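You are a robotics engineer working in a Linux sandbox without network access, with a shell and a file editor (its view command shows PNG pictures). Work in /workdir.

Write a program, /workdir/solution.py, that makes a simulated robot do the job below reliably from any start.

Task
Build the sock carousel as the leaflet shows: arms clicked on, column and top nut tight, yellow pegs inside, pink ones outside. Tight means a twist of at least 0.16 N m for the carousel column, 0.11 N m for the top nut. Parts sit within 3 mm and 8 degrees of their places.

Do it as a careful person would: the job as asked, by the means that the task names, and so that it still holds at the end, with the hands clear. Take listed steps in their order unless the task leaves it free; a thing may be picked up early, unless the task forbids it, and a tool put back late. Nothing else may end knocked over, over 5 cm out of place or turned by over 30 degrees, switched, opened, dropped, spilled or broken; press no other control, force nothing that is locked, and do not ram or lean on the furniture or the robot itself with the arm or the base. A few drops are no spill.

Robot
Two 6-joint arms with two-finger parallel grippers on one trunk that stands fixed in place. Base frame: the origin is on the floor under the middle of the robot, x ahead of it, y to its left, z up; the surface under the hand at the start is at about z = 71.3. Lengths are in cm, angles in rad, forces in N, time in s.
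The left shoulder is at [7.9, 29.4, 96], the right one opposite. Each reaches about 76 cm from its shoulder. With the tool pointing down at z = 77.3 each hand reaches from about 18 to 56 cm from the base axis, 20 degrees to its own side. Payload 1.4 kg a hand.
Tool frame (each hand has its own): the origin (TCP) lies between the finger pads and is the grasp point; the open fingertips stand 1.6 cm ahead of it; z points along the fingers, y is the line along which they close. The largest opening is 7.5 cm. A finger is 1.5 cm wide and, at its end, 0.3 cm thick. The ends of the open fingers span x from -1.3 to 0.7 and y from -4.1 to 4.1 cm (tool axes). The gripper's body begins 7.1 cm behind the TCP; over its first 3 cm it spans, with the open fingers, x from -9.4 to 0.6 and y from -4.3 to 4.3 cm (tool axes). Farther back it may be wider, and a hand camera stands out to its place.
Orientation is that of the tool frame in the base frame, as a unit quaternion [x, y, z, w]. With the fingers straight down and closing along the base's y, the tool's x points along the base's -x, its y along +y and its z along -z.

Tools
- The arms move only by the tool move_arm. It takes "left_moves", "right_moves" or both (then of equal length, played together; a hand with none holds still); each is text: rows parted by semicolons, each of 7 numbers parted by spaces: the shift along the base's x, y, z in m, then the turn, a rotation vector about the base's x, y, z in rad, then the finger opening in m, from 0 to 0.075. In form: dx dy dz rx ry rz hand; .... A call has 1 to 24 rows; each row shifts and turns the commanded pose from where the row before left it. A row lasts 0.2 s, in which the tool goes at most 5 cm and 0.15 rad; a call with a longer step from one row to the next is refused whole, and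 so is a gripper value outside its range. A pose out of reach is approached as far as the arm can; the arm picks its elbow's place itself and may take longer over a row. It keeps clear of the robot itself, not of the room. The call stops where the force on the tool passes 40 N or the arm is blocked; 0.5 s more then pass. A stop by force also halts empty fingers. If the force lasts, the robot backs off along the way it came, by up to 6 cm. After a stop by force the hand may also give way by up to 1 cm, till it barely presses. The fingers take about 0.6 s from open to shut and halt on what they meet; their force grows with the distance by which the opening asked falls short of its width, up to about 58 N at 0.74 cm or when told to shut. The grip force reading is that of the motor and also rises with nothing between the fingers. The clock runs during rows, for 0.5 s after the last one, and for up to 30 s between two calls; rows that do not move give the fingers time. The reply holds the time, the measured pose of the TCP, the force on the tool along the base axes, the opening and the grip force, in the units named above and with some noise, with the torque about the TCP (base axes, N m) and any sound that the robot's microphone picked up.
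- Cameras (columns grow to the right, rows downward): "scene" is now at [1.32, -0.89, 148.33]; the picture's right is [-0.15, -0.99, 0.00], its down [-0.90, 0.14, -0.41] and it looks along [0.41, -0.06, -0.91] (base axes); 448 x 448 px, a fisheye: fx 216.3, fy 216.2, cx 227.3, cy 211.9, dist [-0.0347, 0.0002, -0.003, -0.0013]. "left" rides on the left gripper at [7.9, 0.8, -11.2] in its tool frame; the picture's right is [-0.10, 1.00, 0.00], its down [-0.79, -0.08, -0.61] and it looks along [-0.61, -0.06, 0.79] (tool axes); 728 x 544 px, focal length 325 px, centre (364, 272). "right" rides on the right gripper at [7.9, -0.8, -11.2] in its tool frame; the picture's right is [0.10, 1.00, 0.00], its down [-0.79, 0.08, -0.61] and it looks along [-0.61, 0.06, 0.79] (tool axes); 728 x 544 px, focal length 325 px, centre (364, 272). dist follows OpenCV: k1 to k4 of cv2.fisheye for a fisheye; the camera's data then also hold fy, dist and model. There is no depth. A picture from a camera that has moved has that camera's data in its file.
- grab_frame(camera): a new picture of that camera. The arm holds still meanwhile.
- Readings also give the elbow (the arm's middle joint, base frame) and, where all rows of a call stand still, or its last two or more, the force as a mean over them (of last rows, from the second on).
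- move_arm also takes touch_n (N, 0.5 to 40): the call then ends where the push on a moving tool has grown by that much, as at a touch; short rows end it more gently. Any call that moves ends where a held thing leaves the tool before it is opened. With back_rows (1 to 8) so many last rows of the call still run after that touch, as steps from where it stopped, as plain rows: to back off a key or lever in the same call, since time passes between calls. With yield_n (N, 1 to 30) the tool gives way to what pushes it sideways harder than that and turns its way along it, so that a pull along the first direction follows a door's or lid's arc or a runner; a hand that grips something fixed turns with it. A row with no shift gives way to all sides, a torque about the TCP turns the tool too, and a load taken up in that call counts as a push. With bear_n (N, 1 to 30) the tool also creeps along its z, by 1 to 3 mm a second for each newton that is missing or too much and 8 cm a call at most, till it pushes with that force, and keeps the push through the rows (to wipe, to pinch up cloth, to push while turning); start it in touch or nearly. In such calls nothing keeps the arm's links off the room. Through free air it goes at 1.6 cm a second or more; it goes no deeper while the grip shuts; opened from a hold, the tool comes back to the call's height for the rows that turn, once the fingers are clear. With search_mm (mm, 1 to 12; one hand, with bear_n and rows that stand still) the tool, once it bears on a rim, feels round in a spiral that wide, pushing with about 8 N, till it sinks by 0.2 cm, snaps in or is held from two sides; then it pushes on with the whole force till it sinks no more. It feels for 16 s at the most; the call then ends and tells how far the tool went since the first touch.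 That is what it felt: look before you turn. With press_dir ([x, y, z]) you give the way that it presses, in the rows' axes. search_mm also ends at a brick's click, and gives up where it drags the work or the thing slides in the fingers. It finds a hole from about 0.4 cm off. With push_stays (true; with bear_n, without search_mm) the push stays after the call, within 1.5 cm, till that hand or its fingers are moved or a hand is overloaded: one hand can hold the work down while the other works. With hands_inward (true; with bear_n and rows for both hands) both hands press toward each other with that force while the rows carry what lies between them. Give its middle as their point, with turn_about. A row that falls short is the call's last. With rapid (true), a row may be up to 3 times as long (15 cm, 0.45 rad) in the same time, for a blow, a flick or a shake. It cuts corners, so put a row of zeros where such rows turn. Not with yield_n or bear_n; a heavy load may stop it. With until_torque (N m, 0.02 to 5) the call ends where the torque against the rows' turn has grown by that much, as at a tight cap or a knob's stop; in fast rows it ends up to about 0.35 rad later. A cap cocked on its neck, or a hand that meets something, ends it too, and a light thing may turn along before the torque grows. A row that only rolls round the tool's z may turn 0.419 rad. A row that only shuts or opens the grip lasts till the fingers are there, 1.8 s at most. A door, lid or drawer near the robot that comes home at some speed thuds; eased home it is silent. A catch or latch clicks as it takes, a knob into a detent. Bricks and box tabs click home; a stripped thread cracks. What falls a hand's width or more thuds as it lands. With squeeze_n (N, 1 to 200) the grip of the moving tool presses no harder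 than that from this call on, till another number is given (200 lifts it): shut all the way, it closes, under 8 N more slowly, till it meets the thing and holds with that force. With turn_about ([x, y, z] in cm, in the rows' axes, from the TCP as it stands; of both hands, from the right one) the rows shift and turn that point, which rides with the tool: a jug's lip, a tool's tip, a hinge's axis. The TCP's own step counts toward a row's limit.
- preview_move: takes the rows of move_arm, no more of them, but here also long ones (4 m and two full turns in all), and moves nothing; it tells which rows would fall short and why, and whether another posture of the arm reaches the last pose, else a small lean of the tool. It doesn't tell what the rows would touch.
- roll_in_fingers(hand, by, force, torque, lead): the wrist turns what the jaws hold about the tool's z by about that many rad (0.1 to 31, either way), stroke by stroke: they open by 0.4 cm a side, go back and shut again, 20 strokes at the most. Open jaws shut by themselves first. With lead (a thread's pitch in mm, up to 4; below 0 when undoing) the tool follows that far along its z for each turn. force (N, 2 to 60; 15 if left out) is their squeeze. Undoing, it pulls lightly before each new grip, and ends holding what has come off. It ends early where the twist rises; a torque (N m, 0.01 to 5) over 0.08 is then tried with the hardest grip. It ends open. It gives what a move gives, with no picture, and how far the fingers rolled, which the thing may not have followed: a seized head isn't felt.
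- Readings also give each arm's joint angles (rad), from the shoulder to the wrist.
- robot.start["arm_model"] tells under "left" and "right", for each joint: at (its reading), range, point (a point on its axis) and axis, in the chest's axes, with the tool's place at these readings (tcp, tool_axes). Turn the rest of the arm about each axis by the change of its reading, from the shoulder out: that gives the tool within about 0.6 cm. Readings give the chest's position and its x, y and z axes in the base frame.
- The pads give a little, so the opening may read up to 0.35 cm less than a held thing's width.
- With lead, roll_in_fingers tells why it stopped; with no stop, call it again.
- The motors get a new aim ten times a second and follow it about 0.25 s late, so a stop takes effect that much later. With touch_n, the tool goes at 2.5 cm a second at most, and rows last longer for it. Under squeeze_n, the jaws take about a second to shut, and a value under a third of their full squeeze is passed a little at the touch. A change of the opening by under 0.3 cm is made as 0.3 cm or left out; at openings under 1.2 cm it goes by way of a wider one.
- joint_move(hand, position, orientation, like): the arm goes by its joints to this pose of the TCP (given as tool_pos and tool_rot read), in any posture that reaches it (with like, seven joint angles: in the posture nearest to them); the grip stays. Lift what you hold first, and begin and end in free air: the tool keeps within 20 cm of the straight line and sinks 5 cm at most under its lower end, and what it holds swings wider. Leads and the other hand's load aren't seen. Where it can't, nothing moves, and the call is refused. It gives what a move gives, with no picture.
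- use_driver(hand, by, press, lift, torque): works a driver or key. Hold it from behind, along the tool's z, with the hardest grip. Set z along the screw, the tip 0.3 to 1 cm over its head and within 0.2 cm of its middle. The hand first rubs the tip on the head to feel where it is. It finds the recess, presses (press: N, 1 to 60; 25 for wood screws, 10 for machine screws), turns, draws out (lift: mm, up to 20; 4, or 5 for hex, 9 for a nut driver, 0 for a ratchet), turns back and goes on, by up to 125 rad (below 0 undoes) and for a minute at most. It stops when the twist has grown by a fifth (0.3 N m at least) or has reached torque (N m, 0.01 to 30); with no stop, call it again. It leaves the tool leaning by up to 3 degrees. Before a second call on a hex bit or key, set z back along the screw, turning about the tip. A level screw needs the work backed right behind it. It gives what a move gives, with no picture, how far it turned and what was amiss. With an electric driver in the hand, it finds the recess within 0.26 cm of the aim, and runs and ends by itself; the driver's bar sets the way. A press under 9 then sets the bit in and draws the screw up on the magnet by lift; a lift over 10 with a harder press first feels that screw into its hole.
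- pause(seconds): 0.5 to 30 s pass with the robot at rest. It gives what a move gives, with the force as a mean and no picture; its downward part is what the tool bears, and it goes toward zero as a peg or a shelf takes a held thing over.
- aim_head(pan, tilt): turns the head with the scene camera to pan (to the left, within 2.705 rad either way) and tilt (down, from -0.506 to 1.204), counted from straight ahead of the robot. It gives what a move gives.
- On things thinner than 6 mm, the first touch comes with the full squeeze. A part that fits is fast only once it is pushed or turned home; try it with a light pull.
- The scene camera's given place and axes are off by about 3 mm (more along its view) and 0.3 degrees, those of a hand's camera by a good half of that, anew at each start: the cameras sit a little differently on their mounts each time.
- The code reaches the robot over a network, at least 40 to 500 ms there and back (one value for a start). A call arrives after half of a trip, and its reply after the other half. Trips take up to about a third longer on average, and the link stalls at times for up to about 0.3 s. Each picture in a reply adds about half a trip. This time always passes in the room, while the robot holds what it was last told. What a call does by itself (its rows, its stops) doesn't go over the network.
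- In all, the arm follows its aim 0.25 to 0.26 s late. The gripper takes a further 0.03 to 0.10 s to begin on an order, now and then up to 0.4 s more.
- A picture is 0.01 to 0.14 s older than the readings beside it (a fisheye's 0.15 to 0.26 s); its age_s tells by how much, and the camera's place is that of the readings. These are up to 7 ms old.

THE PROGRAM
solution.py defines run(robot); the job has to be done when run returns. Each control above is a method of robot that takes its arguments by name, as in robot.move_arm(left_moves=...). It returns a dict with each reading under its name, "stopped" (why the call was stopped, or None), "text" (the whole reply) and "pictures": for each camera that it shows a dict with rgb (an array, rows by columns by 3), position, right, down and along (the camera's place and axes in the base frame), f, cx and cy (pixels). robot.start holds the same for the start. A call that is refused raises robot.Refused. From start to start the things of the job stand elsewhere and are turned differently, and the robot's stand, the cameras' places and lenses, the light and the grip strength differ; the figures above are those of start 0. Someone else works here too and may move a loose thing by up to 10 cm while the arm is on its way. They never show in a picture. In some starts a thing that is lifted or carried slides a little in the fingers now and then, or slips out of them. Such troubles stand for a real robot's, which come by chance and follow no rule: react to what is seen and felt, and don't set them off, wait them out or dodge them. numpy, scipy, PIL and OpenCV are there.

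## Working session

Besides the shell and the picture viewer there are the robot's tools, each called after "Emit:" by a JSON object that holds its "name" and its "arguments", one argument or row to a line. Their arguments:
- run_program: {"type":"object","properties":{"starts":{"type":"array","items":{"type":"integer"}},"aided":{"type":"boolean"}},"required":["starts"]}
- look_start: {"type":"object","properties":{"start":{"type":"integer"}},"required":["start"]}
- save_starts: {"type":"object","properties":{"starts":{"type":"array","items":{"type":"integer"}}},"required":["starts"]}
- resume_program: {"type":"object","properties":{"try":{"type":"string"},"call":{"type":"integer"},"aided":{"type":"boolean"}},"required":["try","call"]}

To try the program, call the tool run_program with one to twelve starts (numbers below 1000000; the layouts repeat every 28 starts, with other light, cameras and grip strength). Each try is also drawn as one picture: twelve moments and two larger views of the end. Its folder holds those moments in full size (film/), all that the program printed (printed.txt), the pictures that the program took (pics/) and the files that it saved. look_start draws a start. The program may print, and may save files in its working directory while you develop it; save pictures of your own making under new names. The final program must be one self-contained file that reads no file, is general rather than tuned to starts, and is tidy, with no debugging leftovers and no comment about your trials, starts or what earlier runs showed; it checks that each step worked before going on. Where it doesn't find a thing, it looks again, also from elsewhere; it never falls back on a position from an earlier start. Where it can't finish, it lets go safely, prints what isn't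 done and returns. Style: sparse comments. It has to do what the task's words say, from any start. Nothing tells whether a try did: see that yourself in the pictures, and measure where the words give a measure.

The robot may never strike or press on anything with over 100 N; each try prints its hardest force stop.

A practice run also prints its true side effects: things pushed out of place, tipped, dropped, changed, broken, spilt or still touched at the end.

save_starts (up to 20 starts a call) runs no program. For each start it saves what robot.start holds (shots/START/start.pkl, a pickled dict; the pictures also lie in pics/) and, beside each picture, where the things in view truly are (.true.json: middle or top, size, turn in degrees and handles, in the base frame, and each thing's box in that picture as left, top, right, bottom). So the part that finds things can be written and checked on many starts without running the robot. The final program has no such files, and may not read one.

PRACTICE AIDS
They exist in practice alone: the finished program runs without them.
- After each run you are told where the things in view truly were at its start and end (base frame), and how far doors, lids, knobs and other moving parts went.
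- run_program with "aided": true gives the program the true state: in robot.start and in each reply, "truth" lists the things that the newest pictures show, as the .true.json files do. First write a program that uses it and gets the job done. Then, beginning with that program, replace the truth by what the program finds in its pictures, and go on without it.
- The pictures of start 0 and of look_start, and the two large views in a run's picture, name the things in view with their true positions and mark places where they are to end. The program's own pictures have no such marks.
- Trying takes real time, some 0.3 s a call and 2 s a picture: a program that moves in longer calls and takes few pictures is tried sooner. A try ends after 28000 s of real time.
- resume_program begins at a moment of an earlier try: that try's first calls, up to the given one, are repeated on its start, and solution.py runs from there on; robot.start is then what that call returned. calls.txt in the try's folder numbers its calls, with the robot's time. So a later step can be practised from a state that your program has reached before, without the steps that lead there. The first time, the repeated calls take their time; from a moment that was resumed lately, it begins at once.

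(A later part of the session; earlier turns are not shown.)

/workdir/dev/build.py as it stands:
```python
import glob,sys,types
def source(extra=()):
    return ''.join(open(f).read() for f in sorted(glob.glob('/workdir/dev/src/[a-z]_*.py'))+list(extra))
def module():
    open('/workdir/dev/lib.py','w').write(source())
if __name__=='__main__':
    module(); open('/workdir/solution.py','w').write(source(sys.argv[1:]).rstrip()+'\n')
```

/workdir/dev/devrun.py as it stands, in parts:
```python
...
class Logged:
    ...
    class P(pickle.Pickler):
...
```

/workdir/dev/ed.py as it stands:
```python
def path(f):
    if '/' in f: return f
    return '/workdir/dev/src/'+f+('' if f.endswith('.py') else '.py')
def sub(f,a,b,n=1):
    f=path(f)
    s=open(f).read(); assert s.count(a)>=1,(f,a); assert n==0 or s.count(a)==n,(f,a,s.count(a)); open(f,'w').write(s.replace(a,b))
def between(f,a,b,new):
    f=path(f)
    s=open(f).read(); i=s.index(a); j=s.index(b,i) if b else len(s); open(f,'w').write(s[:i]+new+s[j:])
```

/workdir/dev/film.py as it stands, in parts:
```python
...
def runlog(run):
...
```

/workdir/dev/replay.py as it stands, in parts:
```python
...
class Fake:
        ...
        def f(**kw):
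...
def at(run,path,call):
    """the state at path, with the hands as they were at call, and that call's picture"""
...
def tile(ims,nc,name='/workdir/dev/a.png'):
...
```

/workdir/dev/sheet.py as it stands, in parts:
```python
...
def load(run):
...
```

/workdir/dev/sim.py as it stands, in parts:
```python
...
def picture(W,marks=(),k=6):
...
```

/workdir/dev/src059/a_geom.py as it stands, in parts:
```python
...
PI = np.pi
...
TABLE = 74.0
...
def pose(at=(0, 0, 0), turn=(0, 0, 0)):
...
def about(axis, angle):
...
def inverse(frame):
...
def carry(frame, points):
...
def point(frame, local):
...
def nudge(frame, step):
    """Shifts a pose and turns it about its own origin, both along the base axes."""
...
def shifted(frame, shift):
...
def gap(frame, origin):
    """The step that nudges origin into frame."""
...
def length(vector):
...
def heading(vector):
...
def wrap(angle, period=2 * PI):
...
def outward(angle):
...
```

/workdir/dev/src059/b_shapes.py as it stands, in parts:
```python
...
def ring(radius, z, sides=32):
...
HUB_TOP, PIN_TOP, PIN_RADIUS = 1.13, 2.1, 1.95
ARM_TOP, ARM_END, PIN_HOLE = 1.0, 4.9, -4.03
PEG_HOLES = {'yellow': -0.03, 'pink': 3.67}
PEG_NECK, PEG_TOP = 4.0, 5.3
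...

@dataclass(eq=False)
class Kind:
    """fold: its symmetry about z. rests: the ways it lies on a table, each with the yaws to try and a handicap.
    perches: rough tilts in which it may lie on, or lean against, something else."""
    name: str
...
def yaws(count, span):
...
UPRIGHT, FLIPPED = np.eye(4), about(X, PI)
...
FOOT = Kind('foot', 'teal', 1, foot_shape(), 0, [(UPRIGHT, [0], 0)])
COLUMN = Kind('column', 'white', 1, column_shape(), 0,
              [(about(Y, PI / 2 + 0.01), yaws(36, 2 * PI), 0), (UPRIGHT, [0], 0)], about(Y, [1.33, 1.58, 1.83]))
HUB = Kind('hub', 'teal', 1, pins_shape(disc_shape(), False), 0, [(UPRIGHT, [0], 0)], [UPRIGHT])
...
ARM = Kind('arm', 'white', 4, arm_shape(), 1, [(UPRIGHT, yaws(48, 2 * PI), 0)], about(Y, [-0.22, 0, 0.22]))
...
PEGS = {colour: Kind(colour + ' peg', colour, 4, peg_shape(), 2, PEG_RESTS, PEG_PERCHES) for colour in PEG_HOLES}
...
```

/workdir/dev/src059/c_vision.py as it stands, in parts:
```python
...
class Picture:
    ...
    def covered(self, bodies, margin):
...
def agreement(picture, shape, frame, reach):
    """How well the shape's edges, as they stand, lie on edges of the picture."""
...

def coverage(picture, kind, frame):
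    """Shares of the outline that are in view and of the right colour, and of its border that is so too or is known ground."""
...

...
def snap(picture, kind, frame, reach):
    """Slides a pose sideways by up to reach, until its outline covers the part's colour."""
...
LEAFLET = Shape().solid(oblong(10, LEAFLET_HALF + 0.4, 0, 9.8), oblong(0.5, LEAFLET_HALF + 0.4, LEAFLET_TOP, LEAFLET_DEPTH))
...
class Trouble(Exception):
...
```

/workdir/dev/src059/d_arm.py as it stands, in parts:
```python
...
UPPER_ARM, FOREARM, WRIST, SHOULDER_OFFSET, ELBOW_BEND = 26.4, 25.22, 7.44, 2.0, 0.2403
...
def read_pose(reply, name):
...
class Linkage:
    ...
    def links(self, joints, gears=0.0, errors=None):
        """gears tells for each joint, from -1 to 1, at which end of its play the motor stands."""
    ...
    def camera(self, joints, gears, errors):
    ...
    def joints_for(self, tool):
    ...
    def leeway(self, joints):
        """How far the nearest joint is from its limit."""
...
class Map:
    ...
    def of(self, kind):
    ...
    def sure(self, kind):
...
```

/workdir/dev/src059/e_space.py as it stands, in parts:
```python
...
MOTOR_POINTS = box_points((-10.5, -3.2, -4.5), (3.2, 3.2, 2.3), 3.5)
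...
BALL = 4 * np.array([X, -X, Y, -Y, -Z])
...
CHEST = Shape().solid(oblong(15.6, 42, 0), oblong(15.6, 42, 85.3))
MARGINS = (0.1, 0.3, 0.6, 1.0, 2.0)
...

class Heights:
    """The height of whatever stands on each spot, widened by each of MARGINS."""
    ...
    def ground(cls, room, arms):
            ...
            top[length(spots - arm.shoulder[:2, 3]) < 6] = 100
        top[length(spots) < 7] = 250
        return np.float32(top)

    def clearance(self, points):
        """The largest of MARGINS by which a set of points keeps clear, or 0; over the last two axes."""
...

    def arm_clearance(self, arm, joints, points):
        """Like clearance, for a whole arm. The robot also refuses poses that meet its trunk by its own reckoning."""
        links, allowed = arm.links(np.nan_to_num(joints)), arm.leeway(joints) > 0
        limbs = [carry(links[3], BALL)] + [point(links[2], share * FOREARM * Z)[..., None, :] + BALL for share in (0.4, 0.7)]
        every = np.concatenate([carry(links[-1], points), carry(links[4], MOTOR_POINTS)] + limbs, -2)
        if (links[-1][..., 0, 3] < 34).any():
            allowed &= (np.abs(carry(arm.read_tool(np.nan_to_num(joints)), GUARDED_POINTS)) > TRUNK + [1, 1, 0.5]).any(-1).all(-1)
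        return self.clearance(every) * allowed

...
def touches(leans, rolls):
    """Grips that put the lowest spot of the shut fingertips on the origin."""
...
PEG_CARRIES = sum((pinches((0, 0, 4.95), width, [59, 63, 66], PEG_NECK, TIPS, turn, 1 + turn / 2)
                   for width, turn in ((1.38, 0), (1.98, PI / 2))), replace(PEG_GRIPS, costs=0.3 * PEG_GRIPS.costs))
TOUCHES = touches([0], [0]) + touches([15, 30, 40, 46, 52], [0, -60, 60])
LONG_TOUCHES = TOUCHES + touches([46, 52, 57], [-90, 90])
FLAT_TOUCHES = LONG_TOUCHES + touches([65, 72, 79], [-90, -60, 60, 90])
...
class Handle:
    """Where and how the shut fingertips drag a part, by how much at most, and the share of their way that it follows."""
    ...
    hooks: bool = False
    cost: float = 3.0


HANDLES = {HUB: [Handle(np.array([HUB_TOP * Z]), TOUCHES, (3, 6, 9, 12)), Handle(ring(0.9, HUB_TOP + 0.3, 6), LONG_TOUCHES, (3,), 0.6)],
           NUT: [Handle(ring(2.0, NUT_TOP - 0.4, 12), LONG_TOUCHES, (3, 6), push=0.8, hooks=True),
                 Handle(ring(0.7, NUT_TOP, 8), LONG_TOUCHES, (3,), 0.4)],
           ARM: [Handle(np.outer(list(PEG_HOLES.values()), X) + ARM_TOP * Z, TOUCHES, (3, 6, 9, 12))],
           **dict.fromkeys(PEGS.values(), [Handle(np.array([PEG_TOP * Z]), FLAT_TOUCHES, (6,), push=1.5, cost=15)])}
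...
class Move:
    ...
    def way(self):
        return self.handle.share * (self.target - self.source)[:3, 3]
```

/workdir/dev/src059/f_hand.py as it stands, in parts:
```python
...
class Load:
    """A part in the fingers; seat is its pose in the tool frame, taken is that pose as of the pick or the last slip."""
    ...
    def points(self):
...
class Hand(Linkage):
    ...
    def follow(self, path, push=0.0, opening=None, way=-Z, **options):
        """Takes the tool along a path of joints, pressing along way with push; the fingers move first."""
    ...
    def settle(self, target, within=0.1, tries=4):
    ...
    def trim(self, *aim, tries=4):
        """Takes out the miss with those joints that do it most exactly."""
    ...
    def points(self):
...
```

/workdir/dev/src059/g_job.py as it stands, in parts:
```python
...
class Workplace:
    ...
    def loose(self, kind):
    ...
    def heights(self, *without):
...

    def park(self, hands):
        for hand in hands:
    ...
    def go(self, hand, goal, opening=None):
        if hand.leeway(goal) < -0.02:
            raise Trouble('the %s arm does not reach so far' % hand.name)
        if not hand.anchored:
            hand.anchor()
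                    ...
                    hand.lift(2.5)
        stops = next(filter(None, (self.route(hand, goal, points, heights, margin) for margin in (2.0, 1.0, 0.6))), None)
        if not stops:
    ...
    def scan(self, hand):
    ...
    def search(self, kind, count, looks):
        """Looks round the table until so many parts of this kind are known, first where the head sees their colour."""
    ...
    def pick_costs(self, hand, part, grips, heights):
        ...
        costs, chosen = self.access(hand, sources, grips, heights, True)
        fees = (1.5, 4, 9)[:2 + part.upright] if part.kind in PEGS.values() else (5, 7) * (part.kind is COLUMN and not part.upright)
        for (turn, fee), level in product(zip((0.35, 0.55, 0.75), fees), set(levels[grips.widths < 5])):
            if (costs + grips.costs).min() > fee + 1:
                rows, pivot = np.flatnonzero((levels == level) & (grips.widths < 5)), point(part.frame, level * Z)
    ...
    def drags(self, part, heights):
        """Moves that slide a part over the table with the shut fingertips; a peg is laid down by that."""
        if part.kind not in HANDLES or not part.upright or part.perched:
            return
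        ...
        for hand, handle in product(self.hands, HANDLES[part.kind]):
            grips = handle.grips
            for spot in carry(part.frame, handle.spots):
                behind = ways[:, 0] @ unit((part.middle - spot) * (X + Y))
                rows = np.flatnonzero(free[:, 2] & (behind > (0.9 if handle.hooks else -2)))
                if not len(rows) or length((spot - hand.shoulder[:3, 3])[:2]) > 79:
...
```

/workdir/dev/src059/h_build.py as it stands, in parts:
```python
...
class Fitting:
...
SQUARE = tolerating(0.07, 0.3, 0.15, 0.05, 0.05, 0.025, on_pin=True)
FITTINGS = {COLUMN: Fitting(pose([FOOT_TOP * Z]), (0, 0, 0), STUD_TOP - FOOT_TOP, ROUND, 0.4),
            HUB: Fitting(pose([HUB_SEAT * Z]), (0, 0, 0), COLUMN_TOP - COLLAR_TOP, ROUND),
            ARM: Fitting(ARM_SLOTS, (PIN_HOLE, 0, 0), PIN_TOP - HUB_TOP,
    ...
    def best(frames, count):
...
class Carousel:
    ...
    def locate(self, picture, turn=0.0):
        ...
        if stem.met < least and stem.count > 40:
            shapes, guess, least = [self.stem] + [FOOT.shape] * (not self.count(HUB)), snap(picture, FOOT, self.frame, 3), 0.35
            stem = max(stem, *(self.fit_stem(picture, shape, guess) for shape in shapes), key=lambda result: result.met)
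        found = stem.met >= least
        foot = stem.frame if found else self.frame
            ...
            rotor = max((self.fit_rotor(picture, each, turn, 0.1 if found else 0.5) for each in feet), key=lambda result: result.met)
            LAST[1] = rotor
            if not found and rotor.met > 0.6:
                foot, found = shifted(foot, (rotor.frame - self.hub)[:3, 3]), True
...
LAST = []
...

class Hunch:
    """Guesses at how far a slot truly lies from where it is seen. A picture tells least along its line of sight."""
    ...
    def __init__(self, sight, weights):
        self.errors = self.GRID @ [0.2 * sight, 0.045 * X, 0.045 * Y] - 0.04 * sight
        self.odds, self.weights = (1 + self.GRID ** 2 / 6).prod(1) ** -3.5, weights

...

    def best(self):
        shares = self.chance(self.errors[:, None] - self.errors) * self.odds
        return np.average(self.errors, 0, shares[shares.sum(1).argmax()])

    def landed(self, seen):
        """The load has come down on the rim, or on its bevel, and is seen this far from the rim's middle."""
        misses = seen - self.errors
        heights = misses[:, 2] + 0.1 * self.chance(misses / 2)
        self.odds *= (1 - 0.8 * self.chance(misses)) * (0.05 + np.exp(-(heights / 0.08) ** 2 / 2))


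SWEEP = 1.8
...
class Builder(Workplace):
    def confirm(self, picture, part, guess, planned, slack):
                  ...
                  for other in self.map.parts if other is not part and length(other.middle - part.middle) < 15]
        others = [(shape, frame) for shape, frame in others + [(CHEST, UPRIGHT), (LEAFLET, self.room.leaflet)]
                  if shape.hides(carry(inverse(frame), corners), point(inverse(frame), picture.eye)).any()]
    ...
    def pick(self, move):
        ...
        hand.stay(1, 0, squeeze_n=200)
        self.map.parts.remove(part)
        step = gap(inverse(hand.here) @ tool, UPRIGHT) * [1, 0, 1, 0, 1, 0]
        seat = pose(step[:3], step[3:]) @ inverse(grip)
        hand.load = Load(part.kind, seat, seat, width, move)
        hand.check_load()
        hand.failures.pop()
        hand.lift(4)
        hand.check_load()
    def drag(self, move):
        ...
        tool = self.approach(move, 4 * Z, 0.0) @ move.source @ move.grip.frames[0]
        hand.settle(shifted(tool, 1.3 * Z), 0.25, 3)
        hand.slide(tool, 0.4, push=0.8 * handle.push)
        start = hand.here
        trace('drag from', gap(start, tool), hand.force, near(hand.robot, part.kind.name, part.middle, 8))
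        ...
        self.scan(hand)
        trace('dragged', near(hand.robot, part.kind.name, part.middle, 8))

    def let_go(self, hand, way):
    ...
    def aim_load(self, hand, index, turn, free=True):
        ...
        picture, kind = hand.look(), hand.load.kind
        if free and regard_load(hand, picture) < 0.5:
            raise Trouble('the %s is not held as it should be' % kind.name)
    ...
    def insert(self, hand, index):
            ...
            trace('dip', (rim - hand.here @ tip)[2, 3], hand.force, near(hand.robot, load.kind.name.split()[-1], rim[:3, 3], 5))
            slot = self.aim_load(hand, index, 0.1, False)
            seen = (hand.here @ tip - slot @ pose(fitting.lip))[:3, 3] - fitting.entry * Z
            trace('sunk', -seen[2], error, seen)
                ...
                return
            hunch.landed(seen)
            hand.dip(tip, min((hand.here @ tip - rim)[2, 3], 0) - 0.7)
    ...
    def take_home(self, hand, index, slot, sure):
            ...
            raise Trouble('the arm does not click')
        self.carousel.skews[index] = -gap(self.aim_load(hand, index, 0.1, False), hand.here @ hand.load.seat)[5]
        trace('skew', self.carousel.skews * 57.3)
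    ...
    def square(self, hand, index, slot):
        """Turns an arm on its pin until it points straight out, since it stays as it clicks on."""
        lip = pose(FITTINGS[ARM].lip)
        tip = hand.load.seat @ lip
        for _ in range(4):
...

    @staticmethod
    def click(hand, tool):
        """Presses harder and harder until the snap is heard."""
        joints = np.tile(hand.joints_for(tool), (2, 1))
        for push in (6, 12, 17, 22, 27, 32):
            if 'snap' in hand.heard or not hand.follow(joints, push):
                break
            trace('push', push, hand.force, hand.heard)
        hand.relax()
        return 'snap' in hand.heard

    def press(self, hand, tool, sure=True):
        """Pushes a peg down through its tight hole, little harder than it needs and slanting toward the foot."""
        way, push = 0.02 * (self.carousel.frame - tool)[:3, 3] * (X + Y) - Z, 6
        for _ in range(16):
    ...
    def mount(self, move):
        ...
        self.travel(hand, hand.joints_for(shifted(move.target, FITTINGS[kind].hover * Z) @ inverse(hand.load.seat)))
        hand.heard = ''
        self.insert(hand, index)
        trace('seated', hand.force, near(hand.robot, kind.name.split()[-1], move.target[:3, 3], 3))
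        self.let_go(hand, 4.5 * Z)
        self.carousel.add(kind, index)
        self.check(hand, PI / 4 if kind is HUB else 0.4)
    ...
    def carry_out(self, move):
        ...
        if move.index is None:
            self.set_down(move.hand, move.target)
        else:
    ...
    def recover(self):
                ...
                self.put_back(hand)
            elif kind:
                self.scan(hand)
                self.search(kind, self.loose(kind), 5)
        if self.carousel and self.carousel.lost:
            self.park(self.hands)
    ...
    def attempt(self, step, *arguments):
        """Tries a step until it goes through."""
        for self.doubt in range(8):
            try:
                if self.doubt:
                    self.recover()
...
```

```bash
cd /workdir && cat > /tmp/t.py <<'E'
from replay import *
out=[]
for d in sorted(glob.glob('/workdir/runs/05[0-9]_*')):
    try: L=pickle.load(open(d+'/log.pkl','rb'))
    except Exception: continue
    T=None
    for e in L['log']:
        r=e.get('r') or {}
        if e['kind']=='grab_frame': T=r.get('truth')
        elif e['kw'].get('squeeze_n')==200 and T:
            h='left' if 'left_moves' in e['kw'] else 'right'; P=read_pose(r,h)
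            for t in T:
                if 'sock peg' in t['name'] and length((np.array(t['centre'])-P[:3,3])[:2])<4.5 and P[2,3]<84:
                    a=abs(wrap(heading(P[:3,1])-PI/2-np.radians(t['yaw']),PI))*57.3
                    if a>11 or t['tilt']>20: out.append((t['tilt']>20,round(a),r[h+'_gripper_width'],d[-11:],e['n']))
for o in sorted(out): print(o)
E
dev/py /tmp/t.py | paste - - 
```

```text
(False, 17, 1.31, '055_start11', 595)	(False, 20, 1.33, '/059_start0', 912)
(False, 22, 1.32, '/051_start2', 643)	(False, 23, 1.3, '/051_start2', 680)
(False, 25, 1.72, '/051_start4', 268)	(False, 26, 1.28, '/055_start7', 91)
(False, 38, 2.3, '059_start35', 73)	(False, 41, 1.27, '058_start17', 663)
(False, 44, 1.31, '/051_start8', 513)	(False, 46, 2.32, '059_start35', 85)
(False, 49, 2.9, '058_start12', 74)	(False, 50, 2.87, '059_start12', 92)
(False, 65, 1.3, '/050_start3', 696)	(False, 66, 1.27, '056_start15', 548)
(False, 66, 1.3, '/050_start3', 681)	(False, 66, 1.7, '056_start15', 287)
(False, 68, 0.0, '056_start12', 633)	(False, 73, 1.88, '059_start12', 607)
(False, 85, 1.91, '058_start12', 659)	(False, 87, 1.9, '058_start35', 868)
(False, 88, 1.89, '/051_start8', 703)	(False, 90, 1.94, '055_start11', 665)
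(True, 1, 1.32, '058_start17', 832)	(True, 3, 5.19, '056_start12', 697)
(True, 32, 1.73, '056_start19', 494)	(True, 40, 1.7, '056_start19', 529)
(True, 80, 0.0, '056_start19', 577)	(True, 87, 1.91, '059_start10', 999)
(True, 88, 1.86, '056_start12', 673)	(True, 89, 1.86, '056_start12', 647)
(True, 89, 1.89, '/051_start0', 121)	(True, 89, 1.91, '056_start12', 717)
(True, 90, 1.92, '058_start35', 760)	
```

```bash
cd /workdir && cat > /tmp/e.py <<'E'
from ed import *
# --- free space
between('e_space','    def clearance(self, points):','    def arm_clearance','''    def free(self, points):
        """For each of MARGINS, which of the points keep clear by it."""
        cells = np.round((points[..., :2] - self.CORNER) / self.STEP).astype(int).clip(0, np.array(self.SIZE) - 1)
        index = cells[..., 0] * self.SIZE[1] + cells[..., 1]
        for margin, layer in zip(MARGINS, self.layers):
            top = layer.ravel()[index]
            yield margin, points[..., 2] > top + np.where(top > TABLE, margin, min(margin, 0.1))

    def clearance(self, points):
        """The largest of MARGINS by which a set of points keeps clear, or 0; over the last two axes."""
        return np.max([margin * free.all(-1) for margin, free in self.free(points)], 0)

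    def crowding(self, points):
        return sum((~free).sum(-1) / margin for margin, free in self.free(points))

''')
between('e_space',"        limbs = [carry(links[3], BALL)]","        if (links[-1][..., 0, 3] < 34)","")
sub('e_space',"return self.clearance(every) * allowed","return self.clearance(arm_points(links, points)) * allowed")
sub('e_space','''class Heights:''','''def arm_points(links, points):
    limbs = [carry(links[3], BALL)] + [point(links[2], share * FOREARM * Z)[..., None, :] + BALL for share in (0.4, 0.7)]
    return np.concatenate([carry(links[-1], points), carry(links[4], MOTOR_POINTS)] + limbs, -2)


class Heights:''')
sub('e_space',"top[length(spots) < 7] = 250","top[length(spots) < 8.5] = 250")
sub('e_space',"TOUCHES = touches([0], [0]) +","""# how a standing peg comes to rest between the pads: its turn and its width there
PEG_HOLDS = [(0, 1.38), (PI / 2, 1.98), (1, 2.3), (-1, 2.3)]
TOUCHES = touches([0], [0]) +""")
sub('e_space',"""    cost: float = 3.0

""","""    cost: float = 3.0
    upright: bool = True

""")
between('e_space',"           ARM: [Handle(","\n\n@dataclass\nclass Move",'''           ARM: [Handle(np.array([(0, 2.4, 0.55), (0, -2.4, 0.55), (6.4, 0, 0.55), (-6.4, 0, 0.55)]), LONG_TOUCHES, (4, 7, 10),
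                        push=0.8, hooks=True),
                 Handle(np.outer(list(PEG_HOLES.values()), X) + ARM_TOP * Z, TOUCHES, (3, 6), cost=6)],
           **dict.fromkeys(PEGS.values(), [Handle(np.array([PEG_TOP * Z]), FLAT_TOUCHES, (6,), push=1.5, cost=15),
                                           Handle(ring(0.5, 3, 4), FLAT_TOUCHES, (3,), 0.6, 1.5, cost=8, upright=False)])}
''')
sub('e_space','''        return self.handle.share * (self.target - self.source)[:3, 3]
''','''        return self.handle.share * (self.target - self.source)[:3, 3]

    def settled(self, width):
        """This move, after the pads have turned a standing peg so that it shows this width."""
        planned, askew = heading(self.grip.frames[0, :3, 1]) - PI / 2, gap(self.source, self.part.frame)[5]
        turn, width = min(PEG_HOLDS, key=lambda hold: abs(hold[1] - 0.08 - width) + 0.05 * abs(wrap(hold[0] - planned - askew, PI)))
        back = about(Z, wrap(planned - turn, PI))
        grip = replace(self.grip, frames=inverse(back) @ self.grip.frames, widths=np.array([width]))
        return replace(self, grip=grip, source=self.source @ back, target=self.target @ back)
''')
# --- job
sub('g_job','''        if hand.leeway(goal) < -0.02:
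            raise Trouble('the %s arm does not reach so far' % hand.name)
        if not hand.anchored:''','''        if not hand.anchored:''')
sub('g_job','''        stops = next(filter(None''','''        if not heights.arm_clearance(hand, hand.joints[None], points)[0]:
            self.draw_clear(hand, points, heights)
        if hand.leeway(goal) < -0.02:
            raise Trouble('the %s arm does not reach so far' % hand.name)
        stops = next(filter(None''')
sub('g_job','''    def park(self, hands):''','''    @staticmethod
    def draw_clear(hand, points, heights):
        """Takes an arm that has no room, or a load from under the carousel's arms, out into the open."""
        steps = np.arange(1, 13)[:, None]
        ways = np.vstack([outward(yaws(16, 2 * PI)), 0 * Z])[:, None] * steps + np.minimum(steps, 2) * Z
        joints = hand.joints_for(shifted(hand.here, ways))
        costs = 1 + heights.crowding(arm_points(hand.links(np.nan_to_num(joints)), points))
        costs = np.where(hand.leeway(joints) > -0.02, costs, np.inf).cumsum(1)
        costs[heights.arm_clearance(hand, joints, points) < 0.6] = np.inf
        way, step = np.unravel_index(costs.argmin(), costs.shape)
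        if np.isfinite(costs[way, step]):
            hand.follow(joints[way, :step + 1])

    def park(self, hands):''')
between('g_job',"        fees = (1.5, 4, 9)","            if (costs + grips.costs).min() > fee + 1:",'''        fees = (1.3, 3.5, 7, 9)[:4 if grips is PEG_CARRIES else 2]
        fees = fees if part.kind in PEGS.values() else (5, 7) * (part.kind is COLUMN and not part.upright)
        for (turn, fee), level in product(zip((0.3, 0.5, 0.65, 0.8), fees), set(levels[grips.widths < 5])):
''')
sub('g_job',"if part.kind not in HANDLES or not part.upright or part.perched:","if part.kind not in HANDLES or part.perched:")
sub('g_job',"""            grips = handle.grips
            for spot in carry(part.frame, handle.spots):""","""            grips, spots = handle.grips, carry(part.frame, handle.spots)
            for spot in spots[(spots[:, 2] > part.middle[2] + 0.2 * (not part.upright)) & (handle.upright == part.upright)]:""")
sub('g_job',"(0.9 if handle.hooks else -2)","(0.85 if handle.hooks else -2)")
# --- carousel
sub('h_build',"""            shapes, guess, least = [self.stem] + [FOOT.shape] * (not self.count(HUB)), snap(picture, FOOT, self.frame, 3), 0.35
            stem = max(stem, *(self.fit_stem(picture, shape, guess) for shape in shapes), key=lambda result: result.met)
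""","""            shapes, least = [self.stem] + [FOOT.shape] * (not self.count(HUB)), 0.35
            guesses = [snap(picture, FOOT, self.frame, 3), *hunt(picture.covered(self.bodies()[1:], 0.5), self.stem, self.frame, 1.5)]
            stem = max(stem, *(self.fit_stem(picture, *pair) for pair in product(shapes, guesses)), key=lambda result: result.met)
""")
sub('c_vision','''def coverage(picture''','''def hunt(picture, shape, frame, reach):
    """The few poses up to reach across the picture in which the shape's edges agree best."""
    ticks = np.linspace(-reach, reach, 11)
    trials = shifted(frame, np.array(list(product(ticks, ticks))) @ picture.camera[:3, :2].T)
    return sorted(trials, key=lambda trial: -agreement(picture, shape, trial, 5))[:4]


def coverage(picture''')
sub('h_build',"""            LAST[1] = rotor
""","""            if found and rotor.met < 0.5 and self.count(ARM):
                other = self.fit_rotor(picture, foot, PI / 4 if self.count(ARM) == ARM.count else PI, 0.1)
                rotor = other if other.met > max(rotor.met + 0.15, 0.55) else rotor
            LAST[1] = rotor
""")
# --- hunch
sub('h_build',"self.odds, self.weights = (1 + self.GRID ** 2 / 6).prod(1) ** -3.5, weights","self.odds, self.weights, self.heights = (1 + self.GRID ** 2 / 6).prod(1) ** -3.5, weights, []")
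between('h_build',"    def best(self):","\n\nSWEEP",'''    def best(self):
        fitness = 0.05 + np.exp(-(np.mean(self.heights or [0], 0) / 0.08) ** 2 / 2)
        shares = self.chance(self.errors[:, None] - self.errors) * self.odds * fitness
        return np.average(self.errors, 0, shares[shares.sum(1).argmax()])

    def landed(self, aimed, seen):
        """The load has come down on the rim, or on its bevel; it was aimed, and is seen, this far from the rim's middle."""
        misses = seen - self.errors
        self.heights.append(misses[:, 2] + 0.1 * self.chance(misses / 2))
        self.odds *= (1 - 0.7 * self.chance(misses)) * (1 - 0.5 * self.chance(aimed - self.errors))
''')
sub('h_build',"hunch.landed(seen)","hunch.landed(error, seen)")
# --- confirm, pick, drag
sub('h_build',"others + [(CHEST, UPRIGHT), (LEAFLET, self.room.leaflet)]","others + [(CHEST, UPRIGHT), (LEAFLET, self.room.leaflet)] + self.carousel.pieces()")
sub('h_build',"""        self.map.parts.remove(part)
        step = gap(inverse(hand.here) @ tool, UPRIGHT) * [1, 0, 1, 0, 1, 0]
        seat = pose(step[:3], step[3:]) @ inverse(grip)
        hand.load = Load(part.kind, seat, seat, width, move)
""","""        self.map.parts.remove(part)
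        if part.kind in PEGS.values() and part.upright and move.index is None:
            move = move.settled(hand.width)
        step = gap(inverse(hand.here) @ tool, UPRIGHT) * [1, 0, 1, 0, 1, 0]
        seat = pose(step[:3], step[3:]) @ inverse(move.grip.frames[0])
        hand.load = Load(part.kind, seat, seat, move.grip.widths[0], move)
""")
sub('h_build',"self.set_down(move.hand, move.target)","self.set_down(move.hand, move.hand.load.move.target)")
sub('h_build',"""        hand.settle(shifted(tool, 1.3 * Z), 0.25, 3)
""","""        hand.settle(shifted(tool, 1.3 * Z), 0.25, 3)
        hand.failures.append(hand.joints)
""")
sub('h_build',"""        trace('dragged', near(hand.robot, part.kind.name, part.middle, 8))
""","""        trace('dragged', near(hand.robot, part.kind.name.split()[-1], part.middle, 12))
        if any(length(other.middle - part.middle) < 0.25 * length(move.way) for other in self.map.of(part.kind)):
            raise Trouble('the %s does not follow the fingertips' % part.kind.name)
        hand.failures.pop()
""")
sub('h_build',"if free and regard_load(hand, picture) < 0.5:","if free and regard_load(hand, picture) < 0.45:")
# --- skew
sub('h_build',"self.carousel.skews[index] = -gap(self.aim_load(hand, index, 0.1, False), hand.here @ hand.load.seat)[5]",
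 "self.carousel.skews[index] = skew_of(hand.here @ hand.load.seat, self.aim_load(hand, index, 0.1, False))")
between('h_build',"        lip = pose(FITTINGS[ARM].lip)\n","            slot = self.aim_load(hand, index, 0.1, False)\n        return slot",'''        tip = hand.load.seat @ pose(FITTINGS[ARM].lip)
        for count in range(7):
            turn = np.r_[0, 0, 0, gap(slot, hand.here @ tip)[3:5], -skew_of(hand.here @ hand.load.seat, slot)]
            trace('square', turn * 57.3, hand.force)
            if abs(turn[5]) < 0.025 + 0.004 * count:
                break
            hand.trim(tip, nudge(hand.here @ tip, turn), 0, SQUARE, tries=2)
''')
sub('h_build','''class Hunch:''','''def skew_of(arm, slot):
    """How far an arm on its pin is turned from straight out, by the hub's turn and by where the hub's middle lies."""
    middle = point(inverse(arm) @ slot, (PIN_HOLE - PIN_RADIUS) * X)
    return (gap(arm, slot)[5] - middle[1] / PIN_RADIUS) / 2


class Hunch:''')
sub('h_build',"""        hand.heard = ''
        self.insert(hand, index)
""","""        hand.heard = ''
        hand.failures.append(hand.joints_for(move.target @ move.grip.frames[0]))
        self.insert(hand, index)
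        hand.failures.pop()
""")
sub('h_build',"""            elif kind:
                self.scan(hand)
                self.search(kind, self.loose(kind), 5)
""","""            elif kind or low:
                self.scan(hand)
            if kind and not self.map.sure(kind)[self.loose(kind) - 1:]:
                self.search(kind, self.loose(kind), 5)
""")
sub('h_build',"""        for self.doubt in range(8):
            try:
                if self.doubt:""","""        for count in range(14):
            self.doubt = min(count, 6)
            try:
                if count:""")
E
dev/py /tmp/e.py; grep -n "PIN_HOLE\b.*=\|PIN_RADIUS.*=" dev/src/b_shapes.py; grep -n "def recover" -A22 dev/src/h_build.py
```

```text
80:HUB_TOP, PIN_TOP, PIN_RADIUS = 1.13, 2.1, 1.95
81:ARM_TOP, ARM_END, PIN_HOLE = 1.0, 4.9, -4.03
657:    def recover(self):
658-        """Empties the hands, lifts them clear and takes stock."""
659-        for hand in self.hands:
660-            kind, low = hand.load and hand.load.kind, self.heights().clearance(carry(hand.here, hand.points())) < 2
661-            if kind and not hand.holds():
662-                hand.stay(2, max(hand.width, hand.load.width) + 1.2)
663-                hand.load = None
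664-            if low:
665-                hand.lift(4, 0.8)
666-            if hand.load:
667-                self.put_back(hand)
668-            elif kind or low:
669-                self.scan(hand)
670-            if kind and not self.map.sure(kind)[self.loose(kind) - 1:]:
671-                self.search(kind, self.loose(kind), 5)
672-        if self.carousel and self.carousel.lost:
673-            self.park(self.hands)
674-            self.carousel.frame = snap(self.overview(), FOOT, self.carousel.frame, 13)
675-            self.carousel.lost = False
676-
677-    def attempt(self, step, *arguments):
678-        """Tries a step until it goes through."""
679-        for count in range(14):
```

```bash
cd /workdir && cat > /tmp/e.py <<'E'
from ed import *
sub('h_build',"(gap(arm, slot)[5] - middle[1] / PIN_RADIUS) / 2","(gap(arm, slot)[5] + middle[1] / PIN_RADIUS) / 2")
sub('h_build',"if kind and not self.map.sure(kind)[self.loose(kind) - 1:]:","if kind:")
E
dev/py /tmp/e.py; cat > /tmp/t.py <<'E'
from replay import *
ims=[]
for run,st,call in (('59.35',124,135),('59.10',106,118),('58.35',87,99),('59.35',456,531),('59.35',456,534),('58.17',None,762),('56.15',None,551)):
    if st is None: st=max(n for n in (int(f.split('_')[-1][:-4]) for f in glob.glob(runlog(run)[0]+'/state*')) if n<call)
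    W,h,p=at(run,st,call); C=W.carousel; f=C.frame.copy(); t0=time.time()
    try: C.locate(p,0.2)
    except Trouble as e: print(e)
    print(run,call,LAST[0].met,LAST[0].count,LAST[1] and LAST[1].met,gap(LAST[0].frame,f), tr(W.robot,'foot','hub'), f[:3,3],heading(C.spun[:3,0])*57.3,time.time()-t0)
    ims.append(overlay(p,[(C.stem,LAST[0].frame,(0,255,255))]+([(C.rotor,LAST[1].frame,(0,255,0))] if LAST[1] else []),(64,0,664,300),1.5))
tile(ims,2)
E
dev/py /tmp/t.py
```

```text
59.35 135 0.7096816452699976 101.73442040008165 None [-0.17  0.24 -0.43  0.    0.    0.  ] [([36.9, 9.7, 75.8], -64.0, 0, 74.0), ([59.1, 3.0, 75.1], -53.0, 0, 74.0)] [36.3   9.54 74.  ] 0.0 0.38591837882995605
59.10 118 0.832840370291245 94.26276258254292 None [-0.57 -0.27 -0.46 -0.01  0.01  0.  ] [([39.4, 8.0, 75.8], -93.0, 0, 74.0), ([46.6, -19.7, 75.1], 74.0, 0, 74.0)] [39.75  7.9  74.  ] 0.0 0.3808774948120117
58.35 99 0.4431432441759359 93.82469385883886 None [ 0.04  0.23 -0.81  0.    0.    0.  ] [([36.9, 9.7, 75.8], -64.0, 0, 74.0), ([59.1, 3.0, 75.1], -53.0, 0, 74.0)] [36.23  9.7  74.  ] 0.0 0.39052557945251465
59.35 531 0.7611347694626847 133.69069469887114 0.5876184176526623 [ 0.71  0.12 -0.14  0.01  0.    0.  ] [([37.9, 9.4, 75.8], -55.0, 0, 74.0), ([37.9, 9.4, 85.8], 40.0, 0, 84.7)] [36.29  9.68 74.  ] -48.94574625634038 0.4427821636199951
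59.35 534 0.684050429767005 156.7679871724304 0.5952806844393802 [ 0.59 -0.05 -0.2   0.01  0.    0.  ] [([37.9, 9.4, 75.8], -55.0, 0, 74.0), ([37.9, 9.4, 85.8], 40.0, 0, 84.7)] [36.29  9.68 74.  ] -49.42074436030703 0.4513559341430664
58.17 762 0.880485536223483 90.81181152908576 0.8099306964422522 [-0.06 -0.21  0.03  0.   -0.   -0.  ] [([34.3, -4.1, 75.8], -78.0, 0, 74.0), ([34.3, -4.1, 85.8], 55.0, 0, 84.7)] [35.  -3.9 74. ] 56.23104340802685 0.39470672607421875
56.15 551 0.6615384615384615 64.0 0.9238802580065437 [-0.16 -0.38  0.26 -0.   -0.    0.  ] [([35.2, 22.9, 75.8], -82.0, 0, 74.0), ([35.2, 22.9, 85.8], -29.0, 0, 84.7)] [35.12 23.22 74.  ] -29.80595323104296 1.5287363529205322
```

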